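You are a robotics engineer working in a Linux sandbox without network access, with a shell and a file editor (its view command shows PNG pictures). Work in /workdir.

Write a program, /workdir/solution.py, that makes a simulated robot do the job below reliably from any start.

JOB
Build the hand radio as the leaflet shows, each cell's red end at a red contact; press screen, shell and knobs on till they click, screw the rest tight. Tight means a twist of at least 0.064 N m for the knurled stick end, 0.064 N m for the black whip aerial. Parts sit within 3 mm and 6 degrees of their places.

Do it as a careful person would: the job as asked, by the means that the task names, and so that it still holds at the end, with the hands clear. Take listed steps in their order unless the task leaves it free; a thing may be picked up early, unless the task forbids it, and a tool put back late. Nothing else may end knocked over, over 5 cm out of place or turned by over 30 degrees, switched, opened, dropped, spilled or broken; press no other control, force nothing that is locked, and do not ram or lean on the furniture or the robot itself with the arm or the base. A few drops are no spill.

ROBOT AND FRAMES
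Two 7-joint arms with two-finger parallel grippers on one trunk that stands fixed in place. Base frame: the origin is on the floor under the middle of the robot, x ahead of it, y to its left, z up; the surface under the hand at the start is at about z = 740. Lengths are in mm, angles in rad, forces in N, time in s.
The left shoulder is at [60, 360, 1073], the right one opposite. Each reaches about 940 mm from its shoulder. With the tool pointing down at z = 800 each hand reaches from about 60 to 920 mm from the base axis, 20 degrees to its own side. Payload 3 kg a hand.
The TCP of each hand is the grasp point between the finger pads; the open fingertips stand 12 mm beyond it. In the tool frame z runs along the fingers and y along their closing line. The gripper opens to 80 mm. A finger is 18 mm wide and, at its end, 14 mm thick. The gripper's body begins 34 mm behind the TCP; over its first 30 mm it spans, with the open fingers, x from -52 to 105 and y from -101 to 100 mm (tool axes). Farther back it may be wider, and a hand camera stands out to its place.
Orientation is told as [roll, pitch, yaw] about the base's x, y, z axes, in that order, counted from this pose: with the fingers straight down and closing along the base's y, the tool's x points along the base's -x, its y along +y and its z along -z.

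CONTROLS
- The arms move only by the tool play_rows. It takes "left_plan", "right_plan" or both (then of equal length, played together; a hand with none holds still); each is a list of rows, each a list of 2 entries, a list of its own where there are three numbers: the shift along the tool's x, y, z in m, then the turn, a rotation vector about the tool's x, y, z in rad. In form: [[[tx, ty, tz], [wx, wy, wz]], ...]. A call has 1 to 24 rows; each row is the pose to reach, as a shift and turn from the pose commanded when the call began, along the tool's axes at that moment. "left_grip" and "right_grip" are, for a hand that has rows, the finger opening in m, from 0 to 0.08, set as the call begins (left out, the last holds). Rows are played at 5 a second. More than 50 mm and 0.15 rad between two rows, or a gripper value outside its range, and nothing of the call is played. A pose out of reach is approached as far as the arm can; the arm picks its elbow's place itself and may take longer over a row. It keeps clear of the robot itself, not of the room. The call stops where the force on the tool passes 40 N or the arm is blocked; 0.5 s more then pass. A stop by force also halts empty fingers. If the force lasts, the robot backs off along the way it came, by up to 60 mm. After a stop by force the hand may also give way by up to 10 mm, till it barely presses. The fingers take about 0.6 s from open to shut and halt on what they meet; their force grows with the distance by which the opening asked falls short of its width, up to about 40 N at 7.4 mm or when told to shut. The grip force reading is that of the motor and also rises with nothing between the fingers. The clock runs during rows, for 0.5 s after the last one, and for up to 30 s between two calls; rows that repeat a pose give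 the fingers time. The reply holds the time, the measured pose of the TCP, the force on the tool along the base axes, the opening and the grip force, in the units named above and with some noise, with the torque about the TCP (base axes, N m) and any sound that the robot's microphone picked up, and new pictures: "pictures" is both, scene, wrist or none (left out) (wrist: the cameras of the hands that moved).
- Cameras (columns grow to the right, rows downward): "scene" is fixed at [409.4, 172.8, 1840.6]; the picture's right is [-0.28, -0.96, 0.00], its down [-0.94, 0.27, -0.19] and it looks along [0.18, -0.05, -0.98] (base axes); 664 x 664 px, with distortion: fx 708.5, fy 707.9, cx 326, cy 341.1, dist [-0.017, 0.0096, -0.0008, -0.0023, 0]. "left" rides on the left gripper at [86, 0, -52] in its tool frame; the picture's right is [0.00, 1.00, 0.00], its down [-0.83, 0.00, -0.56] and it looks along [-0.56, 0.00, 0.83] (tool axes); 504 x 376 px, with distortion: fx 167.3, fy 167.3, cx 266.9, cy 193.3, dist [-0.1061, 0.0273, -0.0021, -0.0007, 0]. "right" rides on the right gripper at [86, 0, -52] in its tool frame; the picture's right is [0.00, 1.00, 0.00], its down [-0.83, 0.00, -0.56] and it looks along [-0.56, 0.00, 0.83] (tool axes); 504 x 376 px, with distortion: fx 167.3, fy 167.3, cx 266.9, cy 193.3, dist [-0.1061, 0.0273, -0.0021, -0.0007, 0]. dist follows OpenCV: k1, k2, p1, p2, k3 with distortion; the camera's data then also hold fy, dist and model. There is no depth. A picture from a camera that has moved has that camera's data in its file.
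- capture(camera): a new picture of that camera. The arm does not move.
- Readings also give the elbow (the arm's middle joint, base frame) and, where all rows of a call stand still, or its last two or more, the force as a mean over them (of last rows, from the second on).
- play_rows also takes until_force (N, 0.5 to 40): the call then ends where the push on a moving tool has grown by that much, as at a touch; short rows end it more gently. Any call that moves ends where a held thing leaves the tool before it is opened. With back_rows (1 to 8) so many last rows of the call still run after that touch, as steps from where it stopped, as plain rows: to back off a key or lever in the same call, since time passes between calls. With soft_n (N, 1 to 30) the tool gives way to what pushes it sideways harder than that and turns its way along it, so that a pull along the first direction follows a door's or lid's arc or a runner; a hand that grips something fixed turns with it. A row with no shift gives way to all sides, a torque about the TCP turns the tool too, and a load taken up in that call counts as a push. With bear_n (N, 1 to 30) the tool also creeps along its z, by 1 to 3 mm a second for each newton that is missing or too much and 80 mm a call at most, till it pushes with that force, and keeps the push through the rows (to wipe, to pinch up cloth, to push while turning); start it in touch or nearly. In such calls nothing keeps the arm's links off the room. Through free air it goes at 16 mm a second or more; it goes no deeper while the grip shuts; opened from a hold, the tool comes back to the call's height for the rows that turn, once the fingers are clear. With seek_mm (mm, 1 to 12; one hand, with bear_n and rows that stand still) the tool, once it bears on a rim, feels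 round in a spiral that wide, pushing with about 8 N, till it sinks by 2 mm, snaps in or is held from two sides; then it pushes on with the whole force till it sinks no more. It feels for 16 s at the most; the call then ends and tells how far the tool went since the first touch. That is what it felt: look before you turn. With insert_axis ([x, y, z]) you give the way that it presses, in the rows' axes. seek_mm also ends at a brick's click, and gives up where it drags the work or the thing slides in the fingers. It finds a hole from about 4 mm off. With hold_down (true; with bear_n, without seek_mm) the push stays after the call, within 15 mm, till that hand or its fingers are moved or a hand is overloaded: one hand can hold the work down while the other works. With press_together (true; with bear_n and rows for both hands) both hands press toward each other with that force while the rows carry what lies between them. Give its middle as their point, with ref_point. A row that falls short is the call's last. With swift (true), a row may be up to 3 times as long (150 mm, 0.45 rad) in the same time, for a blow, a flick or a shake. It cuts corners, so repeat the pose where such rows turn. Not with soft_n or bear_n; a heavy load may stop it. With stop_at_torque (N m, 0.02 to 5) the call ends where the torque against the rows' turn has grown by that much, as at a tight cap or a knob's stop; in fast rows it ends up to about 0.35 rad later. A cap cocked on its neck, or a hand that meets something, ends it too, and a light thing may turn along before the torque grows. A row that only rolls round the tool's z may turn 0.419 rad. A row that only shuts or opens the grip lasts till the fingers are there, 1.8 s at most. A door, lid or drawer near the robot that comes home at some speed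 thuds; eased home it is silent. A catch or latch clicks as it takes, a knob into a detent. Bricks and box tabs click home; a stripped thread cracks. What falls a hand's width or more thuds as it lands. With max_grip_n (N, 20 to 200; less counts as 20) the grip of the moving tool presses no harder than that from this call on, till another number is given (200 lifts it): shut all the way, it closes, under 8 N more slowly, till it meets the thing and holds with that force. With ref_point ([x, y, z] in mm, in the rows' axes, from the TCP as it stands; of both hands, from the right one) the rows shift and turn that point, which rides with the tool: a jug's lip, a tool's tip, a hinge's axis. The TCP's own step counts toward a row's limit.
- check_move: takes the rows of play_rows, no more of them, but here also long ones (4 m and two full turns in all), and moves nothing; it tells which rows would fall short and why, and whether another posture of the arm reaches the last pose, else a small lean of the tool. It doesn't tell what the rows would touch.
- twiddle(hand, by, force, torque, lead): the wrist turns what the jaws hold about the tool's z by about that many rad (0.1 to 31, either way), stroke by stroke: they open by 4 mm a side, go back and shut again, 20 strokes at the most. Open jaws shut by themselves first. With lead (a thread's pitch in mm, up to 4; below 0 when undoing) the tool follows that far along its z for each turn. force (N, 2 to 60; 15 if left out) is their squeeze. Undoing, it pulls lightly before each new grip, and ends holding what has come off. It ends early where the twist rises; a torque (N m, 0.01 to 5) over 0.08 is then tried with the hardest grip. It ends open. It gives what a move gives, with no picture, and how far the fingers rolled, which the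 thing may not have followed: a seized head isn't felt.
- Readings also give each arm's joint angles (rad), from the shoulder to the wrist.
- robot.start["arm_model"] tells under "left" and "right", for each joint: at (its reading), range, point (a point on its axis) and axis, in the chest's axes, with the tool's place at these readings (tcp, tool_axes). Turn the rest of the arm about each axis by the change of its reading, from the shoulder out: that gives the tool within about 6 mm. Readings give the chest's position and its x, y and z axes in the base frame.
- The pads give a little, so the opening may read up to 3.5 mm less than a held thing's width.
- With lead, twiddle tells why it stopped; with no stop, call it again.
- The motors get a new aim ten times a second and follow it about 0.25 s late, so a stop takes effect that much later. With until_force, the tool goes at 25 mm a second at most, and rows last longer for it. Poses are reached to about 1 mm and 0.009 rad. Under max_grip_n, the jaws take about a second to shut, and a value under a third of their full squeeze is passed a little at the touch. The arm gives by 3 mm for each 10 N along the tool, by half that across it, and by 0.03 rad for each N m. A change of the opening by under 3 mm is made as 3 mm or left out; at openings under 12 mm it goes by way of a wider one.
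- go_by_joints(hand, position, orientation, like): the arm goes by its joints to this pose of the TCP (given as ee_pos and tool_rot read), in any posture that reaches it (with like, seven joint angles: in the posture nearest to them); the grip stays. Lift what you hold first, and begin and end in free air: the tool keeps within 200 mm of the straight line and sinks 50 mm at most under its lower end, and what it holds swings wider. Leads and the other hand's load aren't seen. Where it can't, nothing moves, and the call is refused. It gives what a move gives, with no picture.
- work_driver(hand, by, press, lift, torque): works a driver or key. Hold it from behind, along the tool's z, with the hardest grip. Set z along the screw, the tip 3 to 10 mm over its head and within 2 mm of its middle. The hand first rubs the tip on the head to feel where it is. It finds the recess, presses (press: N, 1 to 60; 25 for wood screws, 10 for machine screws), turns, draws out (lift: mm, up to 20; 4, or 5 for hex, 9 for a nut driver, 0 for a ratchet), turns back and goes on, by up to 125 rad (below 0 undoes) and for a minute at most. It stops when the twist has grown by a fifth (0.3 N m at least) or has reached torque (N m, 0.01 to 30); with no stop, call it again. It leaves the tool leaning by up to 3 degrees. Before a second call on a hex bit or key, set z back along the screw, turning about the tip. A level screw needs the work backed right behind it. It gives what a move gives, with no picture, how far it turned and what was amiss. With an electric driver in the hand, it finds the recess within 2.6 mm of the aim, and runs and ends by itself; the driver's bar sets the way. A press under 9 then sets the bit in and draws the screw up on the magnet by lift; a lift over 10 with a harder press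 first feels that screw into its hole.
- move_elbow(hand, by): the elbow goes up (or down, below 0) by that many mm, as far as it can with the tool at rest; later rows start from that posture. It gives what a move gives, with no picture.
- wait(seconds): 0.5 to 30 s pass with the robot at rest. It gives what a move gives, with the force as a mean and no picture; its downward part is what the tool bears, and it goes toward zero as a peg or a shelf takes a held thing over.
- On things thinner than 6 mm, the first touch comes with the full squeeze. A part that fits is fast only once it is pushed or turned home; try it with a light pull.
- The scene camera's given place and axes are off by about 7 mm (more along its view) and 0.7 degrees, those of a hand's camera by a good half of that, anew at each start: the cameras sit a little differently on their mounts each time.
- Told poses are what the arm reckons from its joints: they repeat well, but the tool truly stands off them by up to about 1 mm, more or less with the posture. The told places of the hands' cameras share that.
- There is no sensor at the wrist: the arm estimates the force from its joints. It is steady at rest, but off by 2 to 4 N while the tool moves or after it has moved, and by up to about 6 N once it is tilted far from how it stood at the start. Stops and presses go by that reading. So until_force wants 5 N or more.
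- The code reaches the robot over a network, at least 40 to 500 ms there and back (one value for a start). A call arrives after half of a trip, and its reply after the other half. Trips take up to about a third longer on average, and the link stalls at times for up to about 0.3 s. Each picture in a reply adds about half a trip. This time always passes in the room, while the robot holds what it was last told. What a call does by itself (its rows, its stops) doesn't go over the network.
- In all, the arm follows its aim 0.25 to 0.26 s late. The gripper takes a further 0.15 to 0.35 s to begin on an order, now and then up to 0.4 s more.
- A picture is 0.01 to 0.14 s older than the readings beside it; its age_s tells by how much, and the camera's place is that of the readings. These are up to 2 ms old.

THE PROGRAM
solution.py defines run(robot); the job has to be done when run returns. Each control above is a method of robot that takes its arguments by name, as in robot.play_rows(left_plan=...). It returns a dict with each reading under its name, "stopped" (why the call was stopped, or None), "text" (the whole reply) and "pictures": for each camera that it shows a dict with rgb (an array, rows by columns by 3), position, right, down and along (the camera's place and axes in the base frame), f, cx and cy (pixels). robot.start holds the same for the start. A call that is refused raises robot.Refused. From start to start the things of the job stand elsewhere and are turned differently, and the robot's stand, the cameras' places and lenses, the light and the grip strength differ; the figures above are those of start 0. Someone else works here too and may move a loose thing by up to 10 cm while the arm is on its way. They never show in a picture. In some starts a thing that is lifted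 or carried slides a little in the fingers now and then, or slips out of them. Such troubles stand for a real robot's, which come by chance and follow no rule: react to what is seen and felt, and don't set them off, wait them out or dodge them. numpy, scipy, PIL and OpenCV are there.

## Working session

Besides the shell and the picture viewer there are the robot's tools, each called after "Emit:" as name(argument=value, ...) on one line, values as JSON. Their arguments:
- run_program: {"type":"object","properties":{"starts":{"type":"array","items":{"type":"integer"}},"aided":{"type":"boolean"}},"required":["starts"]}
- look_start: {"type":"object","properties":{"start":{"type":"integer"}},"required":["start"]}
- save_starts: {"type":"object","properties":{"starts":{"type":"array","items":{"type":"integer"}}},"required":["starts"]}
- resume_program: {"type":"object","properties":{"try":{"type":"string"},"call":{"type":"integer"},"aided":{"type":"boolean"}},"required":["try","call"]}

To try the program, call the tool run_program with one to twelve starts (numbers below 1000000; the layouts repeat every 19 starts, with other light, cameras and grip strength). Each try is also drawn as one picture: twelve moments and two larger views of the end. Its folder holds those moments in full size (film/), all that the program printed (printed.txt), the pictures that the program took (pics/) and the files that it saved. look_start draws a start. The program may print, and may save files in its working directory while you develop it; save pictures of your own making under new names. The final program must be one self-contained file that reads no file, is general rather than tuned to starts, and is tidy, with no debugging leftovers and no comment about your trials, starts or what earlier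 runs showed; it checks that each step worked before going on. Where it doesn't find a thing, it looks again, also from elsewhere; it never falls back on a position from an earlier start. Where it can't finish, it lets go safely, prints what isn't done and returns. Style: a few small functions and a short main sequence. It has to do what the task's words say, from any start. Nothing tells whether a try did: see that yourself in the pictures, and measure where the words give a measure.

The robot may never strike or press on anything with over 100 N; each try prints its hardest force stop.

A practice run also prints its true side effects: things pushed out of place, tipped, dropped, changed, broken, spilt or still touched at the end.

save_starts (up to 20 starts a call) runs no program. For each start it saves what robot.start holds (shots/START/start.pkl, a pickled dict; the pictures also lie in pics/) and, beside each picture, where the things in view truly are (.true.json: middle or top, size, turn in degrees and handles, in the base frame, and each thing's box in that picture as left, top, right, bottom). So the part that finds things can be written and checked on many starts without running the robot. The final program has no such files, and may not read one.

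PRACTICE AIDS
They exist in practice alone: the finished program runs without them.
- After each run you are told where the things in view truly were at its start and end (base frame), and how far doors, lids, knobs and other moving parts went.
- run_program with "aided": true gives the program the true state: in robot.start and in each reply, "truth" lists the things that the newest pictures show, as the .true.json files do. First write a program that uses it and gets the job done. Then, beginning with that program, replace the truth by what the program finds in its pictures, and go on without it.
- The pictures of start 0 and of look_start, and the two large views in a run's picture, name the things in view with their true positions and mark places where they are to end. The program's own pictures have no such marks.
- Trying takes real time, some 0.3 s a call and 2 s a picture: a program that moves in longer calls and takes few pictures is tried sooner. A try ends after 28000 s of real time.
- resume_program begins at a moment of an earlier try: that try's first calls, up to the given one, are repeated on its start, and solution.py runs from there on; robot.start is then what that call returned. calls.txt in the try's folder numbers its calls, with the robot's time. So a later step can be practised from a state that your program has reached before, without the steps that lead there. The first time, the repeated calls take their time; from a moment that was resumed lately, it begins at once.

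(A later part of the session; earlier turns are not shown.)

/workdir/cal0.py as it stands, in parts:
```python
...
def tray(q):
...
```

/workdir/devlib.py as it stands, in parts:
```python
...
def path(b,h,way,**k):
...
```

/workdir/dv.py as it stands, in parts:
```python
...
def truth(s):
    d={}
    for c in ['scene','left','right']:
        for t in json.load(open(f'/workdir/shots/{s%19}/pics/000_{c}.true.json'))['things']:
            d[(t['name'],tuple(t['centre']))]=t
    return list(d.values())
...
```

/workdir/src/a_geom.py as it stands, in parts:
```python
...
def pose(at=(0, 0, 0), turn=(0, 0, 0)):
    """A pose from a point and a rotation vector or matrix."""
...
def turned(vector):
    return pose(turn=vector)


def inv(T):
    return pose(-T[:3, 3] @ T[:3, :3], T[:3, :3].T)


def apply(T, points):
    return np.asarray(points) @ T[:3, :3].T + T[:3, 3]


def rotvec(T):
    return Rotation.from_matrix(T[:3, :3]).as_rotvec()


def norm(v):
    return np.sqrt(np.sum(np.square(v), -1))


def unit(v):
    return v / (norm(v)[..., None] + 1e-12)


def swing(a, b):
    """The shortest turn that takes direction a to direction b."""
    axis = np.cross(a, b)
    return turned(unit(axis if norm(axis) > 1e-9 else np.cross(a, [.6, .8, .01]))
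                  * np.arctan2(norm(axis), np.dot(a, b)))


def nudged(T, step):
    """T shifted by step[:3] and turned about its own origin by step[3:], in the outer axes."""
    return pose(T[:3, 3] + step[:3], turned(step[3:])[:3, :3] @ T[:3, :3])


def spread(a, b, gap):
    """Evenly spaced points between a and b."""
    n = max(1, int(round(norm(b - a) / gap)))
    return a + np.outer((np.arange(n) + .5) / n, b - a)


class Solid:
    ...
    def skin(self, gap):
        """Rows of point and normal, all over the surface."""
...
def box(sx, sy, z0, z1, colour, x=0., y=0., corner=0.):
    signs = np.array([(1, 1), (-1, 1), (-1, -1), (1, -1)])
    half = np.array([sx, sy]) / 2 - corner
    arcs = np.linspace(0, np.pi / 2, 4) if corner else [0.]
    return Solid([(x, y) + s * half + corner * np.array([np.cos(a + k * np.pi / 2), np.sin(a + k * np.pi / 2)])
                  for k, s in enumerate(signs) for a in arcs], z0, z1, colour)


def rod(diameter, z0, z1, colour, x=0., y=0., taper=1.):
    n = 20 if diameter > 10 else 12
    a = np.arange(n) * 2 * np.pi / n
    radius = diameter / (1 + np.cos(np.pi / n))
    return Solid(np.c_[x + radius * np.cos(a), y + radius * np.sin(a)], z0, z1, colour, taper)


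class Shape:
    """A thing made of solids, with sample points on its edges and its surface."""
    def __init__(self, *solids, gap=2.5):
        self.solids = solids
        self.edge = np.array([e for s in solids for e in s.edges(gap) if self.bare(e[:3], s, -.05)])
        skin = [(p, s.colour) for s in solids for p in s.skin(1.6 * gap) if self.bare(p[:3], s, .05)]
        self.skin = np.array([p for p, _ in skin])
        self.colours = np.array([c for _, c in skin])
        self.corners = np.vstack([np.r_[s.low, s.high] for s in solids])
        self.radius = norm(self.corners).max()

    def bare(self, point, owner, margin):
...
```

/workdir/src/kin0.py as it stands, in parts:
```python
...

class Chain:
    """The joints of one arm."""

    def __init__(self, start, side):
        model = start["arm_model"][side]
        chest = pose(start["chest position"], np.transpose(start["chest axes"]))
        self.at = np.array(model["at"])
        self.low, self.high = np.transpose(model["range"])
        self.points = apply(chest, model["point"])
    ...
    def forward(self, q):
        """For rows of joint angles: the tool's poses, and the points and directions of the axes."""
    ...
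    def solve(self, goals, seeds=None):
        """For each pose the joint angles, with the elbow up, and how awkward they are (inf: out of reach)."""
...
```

View /workdir/v/a.png

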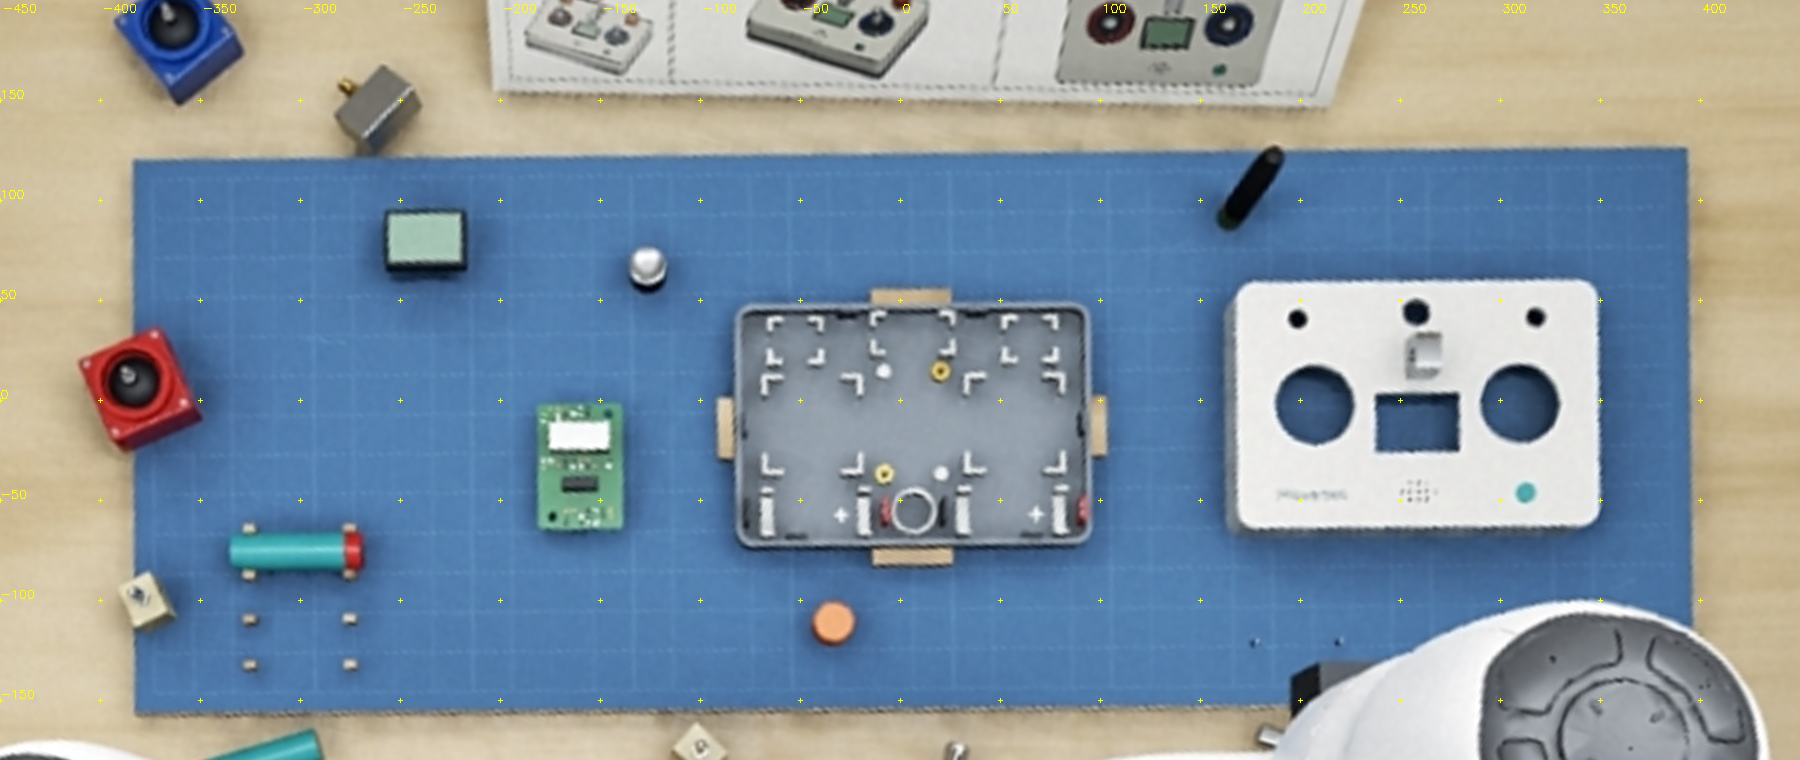

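```bash
cd /workdir; cat > src/b_kit.py <<'EOF'
from a_geom import *  # DEV


# ---------------------------------------------------------------- the kit
# Seats are told in the tray's frame: its origin is on the mat under the middle of the lower shell,
# x runs from the cells to the aerial, y to the left.

class Kind:
    """A sort of part: its shape, whose first solid is gripped, how it may rest and how it is symmetric."""

    def __init__(self, name, shape, fold, rests):
        self.name, self.shape, self.fold = name, shape, fold
        self.twins = [turned(Z * 2 * np.pi * k / fold) for k in range(fold)]
        self.rests = [swing(unit(np.array(up, float)), Z) for up in rests]
        self.middle = (shape.corners.min(0) + shape.corners.max(0)) / 2


def gimbal(colour):
    return Kind(colour + " gimbal", Shape(
        box(44, 44, 0, 24, colour), rod(36, 24, 28, colour), rod(7, 28, 38, "steel"), rod(5, 38, 48, "steel")),
        4, [Z, X])


ROUND = 24
CELL = Kind("cell", Shape(rod(18, 0, 56, "teal"), rod(18, 56, 64.5, "red")), ROUND, [X])
SENDER = Kind("sender", Shape(box(16, 36, 0, 26, "steel"), rod(8.5, 26, 33, "brass"), rod(6, 33, 41, "brass")),
              2, [Z, X, Y])
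SPEAKER = Kind("speaker", Shape(rod(17, 0, 14, "black"), rod(18, 14, 18, "steel")), ROUND, [Z, X, -Z])
BOARD = Kind("board", Shape(box(62, 42, 0, 1.6, "green"), box(14, 30, 1.6, 10.6, "steel", x=15),
                            box(5, 16, 1.6, 6.6, "black", x=-10)), 1, [Z])
SCREEN = Kind("screen", Shape(box(28, 40, 16, 24, "black"), box(14, 20, 0, 16, "black"),
                              box(23, 35, 24, 24.1, "mint")), 2, [Z, X, Y, (.91, 0, .42), (0, .85, .53), -Z])
POT = Kind("pot", Shape(box(18, 22, 0, 20, "khaki"), rod(9, 20, 23, "steel"), rod(6, 23, 38, "steel"),
                        rod(6, 38, 42, "steel", taper=.4)), 2, [Z, X, Y])
RED_GIMBAL, BLUE_GIMBAL = gimbal("red"), gimbal("blue")
SHELL = Kind("upper shell", Shape(box(20, 14, 24, 40, "white", x=22), box(120, 176, 0, 24, "white", corner=8),
                                  gap=4), 1, [Z])
KNOB = Kind("knob", Shape(rod(20, 0, 15, "orange")), ROUND, [Z, X])
STICK = Kind("stick end", Shape(rod(12, 0, 18, "steel"), gap=2), ROUND, [X, Z])
AERIAL = Kind("aerial", Shape(rod(13, 8, 83, "black", taper=.8), rod(13, 0, 8, "brass")), ROUND, [Z, X])

MAT = box(280, 780, -9, 0, "mat")
TABLE_Z = -9
LEAFLET = Shape(box(2, 420, 0, 297, "white"), gap=15)
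LEAFLET_AT = pose((170, 0, TABLE_Z), Y * .47)
POCKETS = [(0, 50, 22.4, 22.4, 10.4, 12.1), (0, -50, 22.4, 22.4, 10.4, 12.1), (42, 58, 9.4, 11.4, 7.4, 11.1),
           (42, -58, 9.4, 11.4, 7.4, 11.1), (45, 0, 8.4, 18.4, 7.4, 12)]
SIGNS = list(itertools.product((1, -1), repeat=2))
MARKS = [*(box(*size, 4, top, "white", x + i * (hx + 2.4 - size[0] / 2), y + j * (hy + 2.4 - size[1] / 2))
           for x, y, hx, hy, arm, top in POCKETS for i, j in SIGNS for size in ((arm, 2.4), (2.4, arm))),
         *(box(2.4, 6, 4, 16, "white", -44 + i * 10.65, j * y) for i, j in SIGNS for y in (24.5, 72.5)),
         *(rod(6.7, 4, 8, "white", 1.5 + i * 25.5, i * 14) for i in (1, -1)),
         rod(22.7, 4, 10.2, "white", x=-43)]
TRAY = Shape(*MARKS, box(120, 176, 0, 4, "grey", corner=8),
             *(box(3, 170, 4, 11.4, "grey", x=i * 58.5) for i in (1, -1)),
             *(box(114, 3, 4, 11.4, "grey", y=i * 86.5) for i in (1, -1)),
             *(box(12, 2.4, 4, 20, "grey", -44, i * y) for i in (1, -1) for y in (14.3, 82.7)),
             *(box(3, 10, 4, 16, "grey", x, i * y) for i in (1, -1) for x, y in ((55.5, 30), (-55.5, 59))),
             *(box(10, 3, 4, 16, "grey", 0, i * 83.5) for i in (1, -1)))
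HOLDERS = Shape(*(box(4, 6, 0, 11, "wood", x + i * 11.5, 305 + j * 25) for x in (-61, -106) for i, j in SIGNS),
                *(rod(3, 0, 9, "black", -110, y) for y in (-172, -214)),
                *(box(8, 40, 0, 6, "wood", x=i * 64.5) for i in (1, -1)),
                *(box(30, 8, 0, 6, "wood", y=i * 92.5) for i in (1, -1)))


class Part:
    """One part, where it was last seen."""

    def __init__(self, kind, T):
        self.kind, self.T, self.seated = kind, T, False

    @property
    def middle(self):
        return apply(self.T, self.kind.middle)


class Bench:
    """What stands on the table."""

    def __init__(self, tray):
        self.tray, self.leaflet, self.parts = tray, tray @ LEAFLET_AT, []

    def ground(self, points, margin=0.):
        """The height of the mat or the table under each point."""
        p = np.abs(apply(inv(self.tray), points)[..., :2])
        return self.tray[2, 3] + np.where(np.all(p < MAT.low[0, :2] + margin, -1), 0, TABLE_Z)

    def room(self, points):
        """The distance of each point from the table, the mat and the leaflet."""
        p = apply(inv(self.leaflet), points)
        sheet = np.maximum(-p[..., 0] - 1, np.maximum(np.abs(p[..., 1]) - 210, p[..., 2] - 297))
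        return np.minimum(points[..., 2] - self.ground(points, 3), sheet - 4)

    def cloud(self, but=None):
        """Points all over the things that stand up from the mat and the table."""
        things = [(TRAY, self.tray), (HOLDERS, self.tray)]
        things += [(p.kind.shape, p.T) for p in self.parts if p is not but]
        return np.vstack([apply(T, shape.dots) for shape, T in things])
EOF
python3 - <<'EOF'
s=open('/workdir/src/a_geom.py').read()
s=s.replace("""        self.radius = norm(self.corners).max()
""","""        dots = np.r_[self.edge[:, :3], self.skin[:, :3]]
        self.dots = dots[np.unique(np.round(dots / gap), axis=0, return_index=True)[1]]
""")
open('/workdir/src/a_geom.py','w').write(s)
k=open('/workdir/src/kin0.py').read()
chain=k[k.index('class Chain'):]
open('/workdir/src/d_arm.py','w').write('''from c_see import *  # DEV


# ---------------------------------------------------------------- the arms

class Trouble(Exception):
    """A step did not go as planned."""


'''+chain+'''

class Arm:
    """One arm with its hand and camera."""

    def __init__(self, robot, side, bench):
        self.robot, self.side, self.bench = robot, side, bench
        self.chain = Chain(robot.start, side)
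        self.other = self.held = self.hold = None
        self.read(robot.start)
        self.aim = self.tool
        self.mount = inv(self.tool) @ camera_pose(robot.start["pictures"][side])
        self.home = pose((370, 480 * np.sign(self.chain.points[0, 1]), 1000)) @ DOWN

    def read(self, reply):
        turn = Rotation.from_euler("xyz", reply[self.side + "_tool_rot"]).as_matrix()
        self.tool = pose(reply[self.side + "_ee_pos"], turn) @ DOWN
        self.joints = np.array(reply[self.side + "_joint angles"])
        self.opening = reply[self.side + "_gripper_width"]
        self.force = np.array(reply[self.side + "_contact_force"])
        if self.held:
            self.held.T = self.tool @ self.hold
        return reply

    def play(self, poses, grip=None, **options):
        """Plays one call of rows through the given poses."""
        steps = [inv(self.aim) @ T for T in poses]
        options[self.side + "_plan"] = [[(T[:3, 3] / 1000).tolist(), rotvec(T).tolist()] for T in steps]
        if grip is not None:
            options[self.side + "_grip"] = float(np.clip(grip, 0, 80)) / 1000
        reply = self.read(self.robot.play_rows(**options))
        self.aim = self.tool if reply["stopped"] or "bear_n" in options else poses[-1]
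        return reply

    def line(self, goal, step=40., **options):
        """Moves the tool straight to a pose."""
        way = np.r_[goal[:3, 3] - self.aim[:3, 3], rotvec(goal @ inv(self.aim))]
        n = int(max(norm(way[:3]) / step, norm(way[3:]) / .13)) + 1
        poses = [nudged(self.aim, way * k / n) for k in range(1, n + 1)]
        for k in range(0, n, 24):
            reply = self.play(poses[k:k + 24], **options)
            if reply["stopped"]:
                break
        return reply

    def look(self):
        picture = self.play([self.aim], pictures="wrist")["pictures"][self.side]
        return View(picture, self.tool @ self.mount, self.tool, self.opening)

    def clearance(self, tool, opening, cloud, joints=None):
        """How far the hand, and with joints the arm, stays from the bench and the cloud."""
        middles, halves = hand_boxes(opening)
        near = apply(inv(tool), cloud[norm(cloud - tool[:3, 3]) < 190])
        gap = np.min(np.abs(near[:, None] - middles).__sub__(halves).max(2), initial=60)
        corners = (middles[:, None] + halves[:, None] * BOX_POINTS).reshape(-1, 3)
        gap = min(gap, self.bench.room(apply(tool, corners)).min())
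        if joints is not None:
            points = self.chain.forward(joints[None])[1][0]
            links = np.r_[spread(points[3], points[4], 60), points[4:5], [apply(tool, -207 * Z), apply(tool, -130 * Z)]]
            gap = min(gap, self.bench.room(links).min() - 68, norm(links[:, None] - cloud[::8]).min() - 68)
        return gap

    def path_clearance(self, q0, q1, cloud):
        """The least clearance while the joints run evenly from q0 to q1."""
        qs = q0 + np.outer(np.linspace(0, 1, int(np.abs(q1 - q0)[:6].max() * 14 + abs(q1 - q0)[6] * 4) + 4), q1 - q0)
        gaps = []
        for q, tool in zip(qs[1:-1], self.chain.forward(qs[1:-1])[0]):
            gaps.append(self.clearance(tool, self.opening, cloud, q))
            if self.held:
                load = apply(tool @ self.hold, self.held.kind.shape.corners[::3])
                gaps += [self.bench.room(load).min(), norm(load[:, None] - cloud[::3]).min() - 5]
        return min(gaps)

    def jump(self, goal, joints):
        reply = self.read(self.robot.go_by_joints(
            hand=self.side, position=goal[:3, 3].tolist(), like=joints.tolist(),
            orientation=Rotation.from_matrix((goal @ DOWN)[:3, :3]).as_euler("xyz").tolist()))
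        self.aim = self.tool if reply["stopped"] else goal
        if reply["stopped"]:
            raise Trouble(f"the {self.side} arm was stopped on its way")

    def travel(self, goal, joints=None):
        """Goes to a pose through free air, over higher ground where the direct way is tight."""
        if goal is not self.home:
            self.other.park()
        joints = self.chain.solve(goal)[0][0] if joints is None else joints
        cloud, best = self.bench.cloud(self.held), None
        for rise, back in ((0, 0), (90, 0), (130, 30), (190, 90), (240, 180)):
            stops = [(self.tool, self.joints)]
            for T, q in ((self.tool, self.joints), (goal, joints)) if rise else ():
                via = nudged(T, np.r_[-back * unit(T[:3, 3] - self.chain.points[0])[:2],
                                      max(0, self.bench.tray[2, 3] + rise - T[2, 3]), 0, 0, 0])
                if norm(via[:3, 3] - T[:3, 3]) > 1:
                    q = self.chain.solve(via, q)[0]
                    stops.append((self.chain.forward(q)[0][0], q[0]))
            stops.append((goal, joints))
            gaps = [self.path_clearance(a[1], b[1], cloud) for a, b in zip(stops, stops[1:])]
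            if best is None or min(gaps) > best[0] + 2:
                best = min(gaps), stops
            if best[0] > 14:
                break
        for T, q in best[1][1:]:
            self.jump(T, q)

    def park(self):
        if norm(self.tool[:3, 3] - self.home[:3, 3]) > 20:
            self.travel(self.home)
''')
EOF
cat > src/c_see.py <<'EOF'
from b_kit import *  # DEV


# ---------------------------------------------------------------- seeing

DOWN = np.diag([-1., 1, -1, 1])
BOX_POINTS = np.array([p for p in itertools.product((-1, 1), (-1, 0, 1), (-1, 1))])


def hand_boxes(opening):
    """Middles and half sizes of the boxes that make up the hand, in the tool's frame."""
    w = opening / 2
    boxes = np.array([(-9, 9, w, w + 14, -9, 12), (-9, 9, -w - 14, -w, -9, 12),
                      (-11, 11, w, w + 26, -34, -9), (-11, 11, -w - 26, -w, -34, -9),
                      (-32, 32, -101, 101, -100, -34), (-52, 52, -101, 101, -160, -43),
                      (72, 96, -16, 16, -70, -47), (50, 112, -16, 16, -110, -64)], float)
    return (boxes[:, ::2] + boxes[:, 1::2]) / 2, (boxes[:, 1::2] - boxes[:, ::2]) / 2


def camera_pose(picture):
    axes = np.transpose([picture["right"], picture["down"], picture["along"]])
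    return pose(picture["position"], Rotation.from_matrix(axes).as_matrix())


class View:
    """A picture, with the pose of its camera and of the hand that carries it."""

    def __init__(self, picture, camera, tool=None, opening=80.):
        self.picture, self.camera, self.tool, self.opening = picture, camera, tool, opening
EOF
cat > src/e_plan.py <<'EOF'
from d_arm import *  # DEV


# ---------------------------------------------------------------- planning

def viewpoint(arm, target, seen=(), ranges=(100, 130, 170), like=None, but=None):
    """A reachable pose, near `like`, from which the hand's camera sees the target from a new side."""
    like = arm.tool if like is None else like
    options = []
    heading = np.arctan2(-like[1, 0], -like[0, 0])
    for spin, lean in itertools.product(heading + np.arange(12) * np.pi / 6, (0, .3, .55)):
        turn = turned(Z * spin) @ turned(-Y * lean) @ DOWN
        cost = norm(rotvec(turn @ inv(like))) * .35
        for ahead, aside, far in itertools.product((0, .4, .8), (-.8, -.4, 0, .4, .8), ranges):
            ray = turn[:3, :3] @ unit(np.array([-ahead, aside, 1]))
            fresh = min([1., *(np.arccos(min(1, ray @ r)) for r in seen)])
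            options.append((cost - 2 * fresh + far / ranges[0] + 4 * max(0, ray[2] + .68) + .1 * abs(aside),
                            target - far * ray - turn[:3, :3] @ arm.mount[:3, 3], turn))
    options.sort(key=lambda option: option[0])
    cloud = arm.bench.cloud()
    others = arm.bench.cloud(but)
    for k in range(0, len(options), 120):
        poses = [pose(at, turn[:3, :3]) for _, at, turn in options[k:k + 120]]
        for T, q, cramp in zip(poses, *arm.chain.solve(poses)):
            if cramp < 1 and arm.clearance(T, arm.opening, cloud, q) > 16:
                sight = spread(target, apply(T, arm.mount[:3, 3]), 6)[3:]
                if norm(sight[:, None] - others[norm(others - target) < 130]).min(initial=99) > 9 or but is None:
                    return T, q
    raise Trouble("no place to look from")
EOF
cat > solution.py <<'EOF'
import os,sys,time,pickle
def run(robot):
    sys.path[:0]=['/workdir','/workdir/src']
    import e_plan as m
    from e_plan import np,pose,X,Y,Z,Kind,Part,Shape,box,unit,turned,DOWN,apply
    tr=robot.start['truth']
    sh=[t for t in tr if t['name']=='upper radio shell'][0]['centre']
    bench=m.Bench(pose((sh[0]-5,sh[1]+245,749)))
    for t in tr:
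        s=t['size']; lo,hi=t['foot_top_z']
        if t['tilt']>20 and 'cell' not in t['name']: s=[max(s)]*3
        p=Part(Kind(t['name'],Shape(box(s[0],s[1],0,hi-lo,'x'),gap=4),1,[Z]),pose((*t['centre'][:2],lo),Z*np.radians(t['yaw'])))
        bench.parts.append(p)
    L,R=[m.Arm(robot,s,bench) for s in('left','right')]; L.other,R.other=R,L
    log=[]
    def look(a,tag):
        v=a.look(); log.append(dict(tag=tag,side=a.side,picture=v.picture,tool=v.tool,opening=v.opening,q=a.joints)); return v
    try:
      for a,sg in((L,1),(R,-1)):
        for x,y in((-170,320),(-10,350),(110,270),(60,90),(-150,100)):
            for lean in(0,.2,.4,.6):
                T=bench.tray@pose((x,y*sg+(20 if sg>0 else 30),150),-Y*lean)@DOWN
                q,c=a.chain.solve(T)
                if c[0]<1: break
            a.travel(T,q[0]); look(a,'survey')
        seen=[]
        d=bench.tray[:2,3]-a.chain.points[0,:2]; az=np.arctan2(d[1],d[0])
        for spin,lean in((-1.5*sg,0),(0,.55),(0,0),(1.5*sg,0)):
            like=turned(Z*(az+spin))@turned(-Y*lean)@DOWN
            T,q=m.viewpoint(a,apply(bench.tray,(0,0,10)),ranges=(125,150,180),like=like)
            a.travel(T,q); look(a,'tray')
        for i,p in sorted(enumerate(bench.parts),key=lambda e:e[1].middle[0]):
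            if (p.middle[1]>0)!=(sg>0): continue
            seen=[]
            for k in range(3):
                T,q=m.viewpoint(a,p.middle,seen,but=p,like=DOWN if k==0 else None,**({'ranges':(140,170)} if 'shell' in p.kind.name else {}))
                a.travel(T,q); v=look(a,i); seen.append(unit(p.middle-v.camera[:3,3]))
    finally:
        pickle.dump(dict(log=log,truth=tr,mount={a.side:a.mount for a in(L,R)},tray=bench.tray,start=robot.start),open('log.pkl','wb'))
EOF
cat > fake.py <<'EOF'
import sys,pickle,time; sys.path[:0]=['/workdir/src']
from d_arm import *
import dv
class Fake:
    class Refused(Exception): pass
    def __init__(s,n):
        s.start=pickle.load(open(f'/workdir/shots/{n}/start.pkl','rb')); s.start['truth']=dv.truth(n); s.r=dict(s.start); s.n=0; s.t=0
        s.C={h:Chain(s.start,h) for h in('left','right')}
    def set(s,h,T,q):
        s.r[h+'_ee_pos']=T[:3,3]; s.r[h+'_tool_rot']=Rotation.from_matrix((T@DOWN)[:3,:3]).as_euler('xyz'); s.r[h+'_joint angles']=q; s.n+=1
        return dict(s.r)
    def go_by_joints(s,hand,position,orientation,like):
        s.t+=.8+1.4*np.abs(np.array(like)-s.r[hand+'_joint angles']).max()
        return s.set(hand,pose(position,Rotation.from_euler('xyz',orientation).as_matrix())@DOWN,np.array(like))
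    def play_rows(s,**k):
        s.t+=.8; return dict(s.r)
if __name__=='__main__':
    import solution,os; os.chdir('/tmp')
    for n in map(int,sys.argv[1:]):
        t=time.time(); f=Fake(n); solution.run(f); print(n,f.n,f.t,time.time()-t)
EOF
python3 fake.py 0 6 15 1
```

```text
0 110 251.4855021101796 7.560943603515625
6 115 272.5543114231581 7.976927995681763
15 107 249.74587336380745 7.9890265464782715
1 107 248.02490313267364 8.175189018249512
```

```bash
cd /workdir && ls -la . src runs && wc -l src/*.py solution.py && cat src/a_geom.py
```

```text
.:
total 80
drwxr-xr-x  9 agent agent 4096 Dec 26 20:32 .
drwxr-xr-x 22 root  root  4096 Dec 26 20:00 ..
drwxr-xr-x  2 agent agent 4096 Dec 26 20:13 __pycache__
-rw-r--r--  1 agent agent 2957 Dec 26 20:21 cal0.py
-rw-r--r--  1 agent agent 5213 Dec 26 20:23 cal1.py
-rw-r--r--  1 agent agent 3809 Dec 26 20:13 devlib.py
-rw-r--r--  1 agent agent 1310 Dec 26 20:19 dv.py
-rw-r--r--  1 agent agent 1023 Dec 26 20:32 fake.py
-rw-r--r--  1 agent agent  584 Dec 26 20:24 m2.py
-rw-r--r--  1 agent agent  987 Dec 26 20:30 m3.py
-rw-r--r--  1 agent agent 1604 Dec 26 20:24 meas.py
drwxr-xr-x  2 agent agent 4096 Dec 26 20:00 pics
drwxr-xr-x  7 agent agent 4096 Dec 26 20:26 runs
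drwxr-xr-x 21 agent agent 4096 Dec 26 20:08 shots
-rw-r--r--  1 agent agent 2107 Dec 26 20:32 solution.py
drwxr-xr-x  3 agent agent 4096 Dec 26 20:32 src
drwxr-xr-x  3 agent agent 4096 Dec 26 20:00 start0
-rw-r--r--  1 agent agent  773 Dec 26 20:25 t1.py
drwxr-xr-x  2 agent agent 4096 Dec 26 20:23 v

runs:
total 28
drwxr-xr-x 7 agent agent 4096 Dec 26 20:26 .
drwxr-xr-x 9 agent agent 4096 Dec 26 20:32 ..
drwxr-xr-x 3 agent agent 4096 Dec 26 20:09 002_start14
drwxr-xr-x 4 agent agent 4096 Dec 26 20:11 003_start0
drwxr-xr-x 4 agent agent 4096 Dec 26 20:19 004_start2
drwxr-xr-x 4 agent agent 4096 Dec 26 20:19 004_start8
drwxr-xr-x 4 agent agent 4096 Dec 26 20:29 005_start11

src:
total 52
drwxr-xr-x 3 agent agent 4096 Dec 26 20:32 .
drwxr-xr-x 9 agent agent 4096 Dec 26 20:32 ..
drwxr-xr-x 2 agent agent 4096 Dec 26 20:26 __pycache__
-rw-r--r-- 1 agent agent 6171 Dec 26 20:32 a_geom.py
-rw-r--r-- 1 agent agent 5222 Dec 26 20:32 b_kit.py
-rw-r--r-- 1 agent agent 1225 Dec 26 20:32 c_see.py
-rw-r--r-- 1 agent agent 8850 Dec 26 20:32 d_arm.py
-rw-r--r-- 1 agent agent 1679 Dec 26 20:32 e_plan.py
-rw-r--r-- 1 agent agent 3301 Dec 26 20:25 kin0.py
  157 src/a_geom.py
   98 src/b_kit.py
   29 src/c_see.py
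  171 src/d_arm.py
   29 src/e_plan.py
   58 src/kin0.py
   39 solution.py
  581 total
"""Builds the hand radio. Lengths are in mm, angles in rad, poses are 4 x 4 matrices."""
import itertools

import cv2
import numpy as np
from scipy.spatial.transform import Rotation

cv2.setNumThreads(1)
X, Y, Z = np.eye(3)


# ---------------------------------------------------------------- geometry

def pose(at=(0, 0, 0), turn=(0, 0, 0)):
    """A pose from a point and a rotation vector or matrix."""
    T = np.eye(4)
    turn = np.asarray(turn, float)
    T[:3, :3] = turn if turn.ndim == 2 else cv2.Rodrigues(turn)[0]
    T[:3, 3] = at
    return T


def turned(vector):
    return pose(turn=vector)


def inv(T):
    return pose(-T[:3, 3] @ T[:3, :3], T[:3, :3].T)


def apply(T, points):
    return np.asarray(points) @ T[:3, :3].T + T[:3, 3]


def rotvec(T):
    return Rotation.from_matrix(T[:3, :3]).as_rotvec()


def norm(v):
    return np.sqrt(np.sum(np.square(v), -1))


def unit(v):
    return v / (norm(v)[..., None] + 1e-12)


def swing(a, b):
    """The shortest turn that takes direction a to direction b."""
    axis = np.cross(a, b)
    return turned(unit(axis if norm(axis) > 1e-9 else np.cross(a, [.6, .8, .01]))
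                  * np.arctan2(norm(axis), np.dot(a, b)))


def nudged(T, step):
    """T shifted by step[:3] and turned about its own origin by step[3:], in the outer axes."""
    return pose(T[:3, 3] + step[:3], turned(step[3:])[:3, :3] @ T[:3, :3])


def spread(a, b, gap):
    """Evenly spaced points between a and b."""
    n = max(1, int(round(norm(b - a) / gap)))
    return a + np.outer((np.arange(n) + .5) / n, b - a)


class Solid:
    """An upright convex prism or frustum."""

    def __init__(self, outline, z0, z1, colour, taper=1.):
        outline = np.array(outline, float)
        middle, n = outline.mean(0), len(outline)
        self.low = np.c_[outline, np.full(n, z0)]
        self.high = np.c_[middle + (outline - middle) * taper, np.full(n, z1)]
        sides = unit(np.cross(np.roll(self.low, -1, 0) - self.low, self.high - self.low))
        self.normals = np.r_[sides, [-Z, Z]]
        self.offsets = np.r_[np.sum(sides * self.low, 1), -z0, z1]
        self.colour = colour

    def edges(self, gap):
        """Rows of point, direction, the normals of both faces, and whether the edge is sharp."""
        n = len(self.low)
        for i in range(n):
            side, before = self.normals[i], self.normals[i - 1 if i else n - 1]
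            for a, b, other in ((self.low[i], self.low[(i + 1) % n], -Z),
                                (self.high[i], self.high[(i + 1) % n], Z),
                                (self.low[i], self.high[i], before)):
                for p in spread(a, b, gap):
                    yield np.r_[p, unit(b - a), side, other, side @ other < .8]

    def skin(self, gap):
        """Rows of point and normal, all over the surface."""
        n = len(self.low)
        for i in range(n):
            j = (i + 1) % n
            for t in spread(np.zeros(1), np.ones(1), gap / norm(self.low[j] - self.low[i])):
                for p in spread(self.low[i] * (1 - t) + self.low[j] * t,
                                self.high[i] * (1 - t) + self.high[j] * t, gap):
                    yield np.r_[p, self.normals[i]]
        for ring, normal in ((self.low, -Z), (self.high, Z)):
            lo, hi = ring.min(0), ring.max(0)
            for x, y in itertools.product(*(spread(lo[[k]], hi[[k]], gap)[:, 0] for k in (0, 1))):
                if self.holds(np.array([x, y, lo[2]]), .01):
                    yield np.r_[x, y, lo[2], normal]

    def holds(self, points, margin=0.):
        return np.all(points @ self.normals.T < self.offsets + margin, -1)

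    def hides(self, points, eye):
        """Whether the solid stands between each point and the eye."""
        room = self.offsets - .15 - points @ self.normals.T
        rate = (eye - points) @ self.normals.T
        t = room / np.where(np.abs(rate) < 1e-9, 1e-9, rate)
        return np.where(rate < 0, t, 0).max(1) < np.where(rate >= 0, t, 1).min(1)


def box(sx, sy, z0, z1, colour, x=0., y=0., corner=0.):
    signs = np.array([(1, 1), (-1, 1), (-1, -1), (1, -1)])
    half = np.array([sx, sy]) / 2 - corner
    arcs = np.linspace(0, np.pi / 2, 4) if corner else [0.]
    return Solid([(x, y) + s * half + corner * np.array([np.cos(a + k * np.pi / 2), np.sin(a + k * np.pi / 2)])
                  for k, s in enumerate(signs) for a in arcs], z0, z1, colour)


def rod(diameter, z0, z1, colour, x=0., y=0., taper=1.):
    n = 20 if diameter > 10 else 12
    a = np.arange(n) * 2 * np.pi / n
    radius = diameter / (1 + np.cos(np.pi / n))
    return Solid(np.c_[x + radius * np.cos(a), y + radius * np.sin(a)], z0, z1, colour, taper)


class Shape:
    """A thing made of solids, with sample points on its edges and its surface."""

    def __init__(self, *solids, gap=2.5):
        self.solids = solids
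        self.edge = np.array([e for s in solids for e in s.edges(gap) if self.bare(e[:3], s, -.05)])
        skin = [(p, s.colour) for s in solids for p in s.skin(1.6 * gap) if self.bare(p[:3], s, .05)]
        self.skin = np.array([p for p, _ in skin])
        self.colours = np.array([c for _, c in skin])
        self.corners = np.vstack([np.r_[s.low, s.high] for s in solids])
        dots = np.r_[self.edge[:, :3], self.skin[:, :3]]
        self.dots = dots[np.unique(np.round(dots / gap), axis=0, return_index=True)[1]]

    def bare(self, point, owner, margin):
        return not any(s.holds(point, margin) for s in self.solids if s is not owner)

    def hides(self, points, eye):
        return np.any([s.hides(points, eye) for s in self.solids], 0)

    def outline(self, T, eye):
        """The edge points in view from the eye, and for each the direction across its edge."""
        local, e = apply(inv(T), eye), self.edge
        a, b = (np.sum((local - e[:, :3]) * e[:, k:k + 3], 1) > 0 for k in (6, 9))
        e = e[np.where(e[:, 12] > 0, a | b, a ^ b)]
        e = e[~self.hides(e[:, :3], local)]
        across = unit(np.cross(local - e[:, :3], e[:, 3:6]))
        across *= np.sign(np.sum(across * (e[:, 6:9] + e[:, 9:12]), 1))[:, None]
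        return apply(T, e[:, :3]), across @ T[:3, :3].T
```

```bash
cd /workdir && cat src/b_kit.py src/c_see.py
```

```text
from a_geom import *  # DEV


# ---------------------------------------------------------------- the kit
# Seats are told in the tray's frame: its origin is on the mat under the middle of the lower shell,
# x runs from the cells to the aerial, y to the left.

class Kind:
    """A sort of part: its shape, whose first solid is gripped, how it may rest and how it is symmetric."""

    def __init__(self, name, shape, fold, rests):
        self.name, self.shape, self.fold = name, shape, fold
        self.twins = [turned(Z * 2 * np.pi * k / fold) for k in range(fold)]
        self.rests = [swing(unit(np.array(up, float)), Z) for up in rests]
        self.middle = (shape.corners.min(0) + shape.corners.max(0)) / 2


def gimbal(colour):
    return Kind(colour + " gimbal", Shape(
        box(44, 44, 0, 24, colour), rod(36, 24, 28, colour), rod(7, 28, 38, "steel"), rod(5, 38, 48, "steel")),
        4, [Z, X])


ROUND = 24
CELL = Kind("cell", Shape(rod(18, 0, 56, "teal"), rod(18, 56, 64.5, "red")), ROUND, [X])
SENDER = Kind("sender", Shape(box(16, 36, 0, 26, "steel"), rod(8.5, 26, 33, "brass"), rod(6, 33, 41, "brass")),
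              2, [Z, X, Y])
SPEAKER = Kind("speaker", Shape(rod(17, 0, 14, "black"), rod(18, 14, 18, "steel")), ROUND, [Z, X, -Z])
BOARD = Kind("board", Shape(box(62, 42, 0, 1.6, "green"), box(14, 30, 1.6, 10.6, "steel", x=15),
                            box(5, 16, 1.6, 6.6, "black", x=-10)), 1, [Z])
SCREEN = Kind("screen", Shape(box(28, 40, 16, 24, "black"), box(14, 20, 0, 16, "black"),
                              box(23, 35, 24, 24.1, "mint")), 2, [Z, X, Y, (.91, 0, .42), (0, .85, .53), -Z])
POT = Kind("pot", Shape(box(18, 22, 0, 20, "khaki"), rod(9, 20, 23, "steel"), rod(6, 23, 38, "steel"),
                        rod(6, 38, 42, "steel", taper=.4)), 2, [Z, X, Y])
RED_GIMBAL, BLUE_GIMBAL = gimbal("red"), gimbal("blue")
SHELL = Kind("upper shell", Shape(box(20, 14, 24, 40, "white", x=22), box(120, 176, 0, 24, "white", corner=8),
                                  gap=4), 1, [Z])
KNOB = Kind("knob", Shape(rod(20, 0, 15, "orange")), ROUND, [Z, X])
STICK = Kind("stick end", Shape(rod(12, 0, 18, "steel"), gap=2), ROUND, [X, Z])
AERIAL = Kind("aerial", Shape(rod(13, 8, 83, "black", taper=.8), rod(13, 0, 8, "brass")), ROUND, [Z, X])

MAT = box(280, 780, -9, 0, "mat")
TABLE_Z = -9
LEAFLET = Shape(box(2, 420, 0, 297, "white"), gap=15)
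LEAFLET_AT = pose((170, 0, TABLE_Z), Y * .47)
POCKETS = [(0, 50, 22.4, 22.4, 10.4, 12.1), (0, -50, 22.4, 22.4, 10.4, 12.1), (42, 58, 9.4, 11.4, 7.4, 11.1),
           (42, -58, 9.4, 11.4, 7.4, 11.1), (45, 0, 8.4, 18.4, 7.4, 12)]
SIGNS = list(itertools.product((1, -1), repeat=2))
MARKS = [*(box(*size, 4, top, "white", x + i * (hx + 2.4 - size[0] / 2), y + j * (hy + 2.4 - size[1] / 2))
           for x, y, hx, hy, arm, top in POCKETS for i, j in SIGNS for size in ((arm, 2.4), (2.4, arm))),
         *(box(2.4, 6, 4, 16, "white", -44 + i * 10.65, j * y) for i, j in SIGNS for y in (24.5, 72.5)),
         *(rod(6.7, 4, 8, "white", 1.5 + i * 25.5, i * 14) for i in (1, -1)),
         rod(22.7, 4, 10.2, "white", x=-43)]
TRAY = Shape(*MARKS, box(120, 176, 0, 4, "grey", corner=8),
             *(box(3, 170, 4, 11.4, "grey", x=i * 58.5) for i in (1, -1)),
             *(box(114, 3, 4, 11.4, "grey", y=i * 86.5) for i in (1, -1)),
             *(box(12, 2.4, 4, 20, "grey", -44, i * y) for i in (1, -1) for y in (14.3, 82.7)),
             *(box(3, 10, 4, 16, "grey", x, i * y) for i in (1, -1) for x, y in ((55.5, 30), (-55.5, 59))),
             *(box(10, 3, 4, 16, "grey", 0, i * 83.5) for i in (1, -1)))
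HOLDERS = Shape(*(box(4, 6, 0, 11, "wood", x + i * 11.5, 305 + j * 25) for x in (-61, -106) for i, j in SIGNS),
                *(rod(3, 0, 9, "black", -110, y) for y in (-172, -214)),
                *(box(8, 40, 0, 6, "wood", x=i * 64.5) for i in (1, -1)),
                *(box(30, 8, 0, 6, "wood", y=i * 92.5) for i in (1, -1)))


class Part:
    """One part, where it was last seen."""

    def __init__(self, kind, T):
        self.kind, self.T, self.seated = kind, T, False

    @property
    def middle(self):
        return apply(self.T, self.kind.middle)


class Bench:
    """What stands on the table."""

    def __init__(self, tray):
        self.tray, self.leaflet, self.parts = tray, tray @ LEAFLET_AT, []

    def ground(self, points, margin=0.):
        """The height of the mat or the table under each point."""
        p = np.abs(apply(inv(self.tray), points)[..., :2])
        return self.tray[2, 3] + np.where(np.all(p < MAT.low[0, :2] + margin, -1), 0, TABLE_Z)

    def room(self, points):
        """The distance of each point from the table, the mat and the leaflet."""
        p = apply(inv(self.leaflet), points)
        sheet = np.maximum(-p[..., 0] - 1, np.maximum(np.abs(p[..., 1]) - 210, p[..., 2] - 297))
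        return np.minimum(points[..., 2] - self.ground(points, 3), sheet - 4)

    def cloud(self, but=None):
        """Points all over the things that stand up from the mat and the table."""
        things = [(TRAY, self.tray), (HOLDERS, self.tray)]
        things += [(p.kind.shape, p.T) for p in self.parts if p is not but]
        return np.vstack([apply(T, shape.dots) for shape, T in things])
from b_kit import *  # DEV


# ---------------------------------------------------------------- seeing

DOWN = np.diag([-1., 1, -1, 1])
BOX_POINTS = np.array([p for p in itertools.product((-1, 1), (-1, 0, 1), (-1, 1))])


def hand_boxes(opening):
    """Middles and half sizes of the boxes that make up the hand, in the tool's frame."""
    w = opening / 2
    boxes = np.array([(-9, 9, w, w + 14, -9, 12), (-9, 9, -w - 14, -w, -9, 12),
                      (-11, 11, w, w + 26, -34, -9), (-11, 11, -w - 26, -w, -34, -9),
                      (-32, 32, -101, 101, -100, -34), (-52, 52, -101, 101, -160, -43),
                      (72, 96, -16, 16, -70, -47), (50, 112, -16, 16, -110, -64)], float)
    return (boxes[:, ::2] + boxes[:, 1::2]) / 2, (boxes[:, 1::2] - boxes[:, ::2]) / 2


def camera_pose(picture):
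    axes = np.transpose([picture["right"], picture["down"], picture["along"]])
    return pose(picture["position"], Rotation.from_matrix(axes).as_matrix())


class View:
    """A picture, with the pose of its camera and of the hand that carries it."""

    def __init__(self, picture, camera, tool=None, opening=80.):
        self.picture, self.camera, self.tool, self.opening = picture, camera, tool, opening
```

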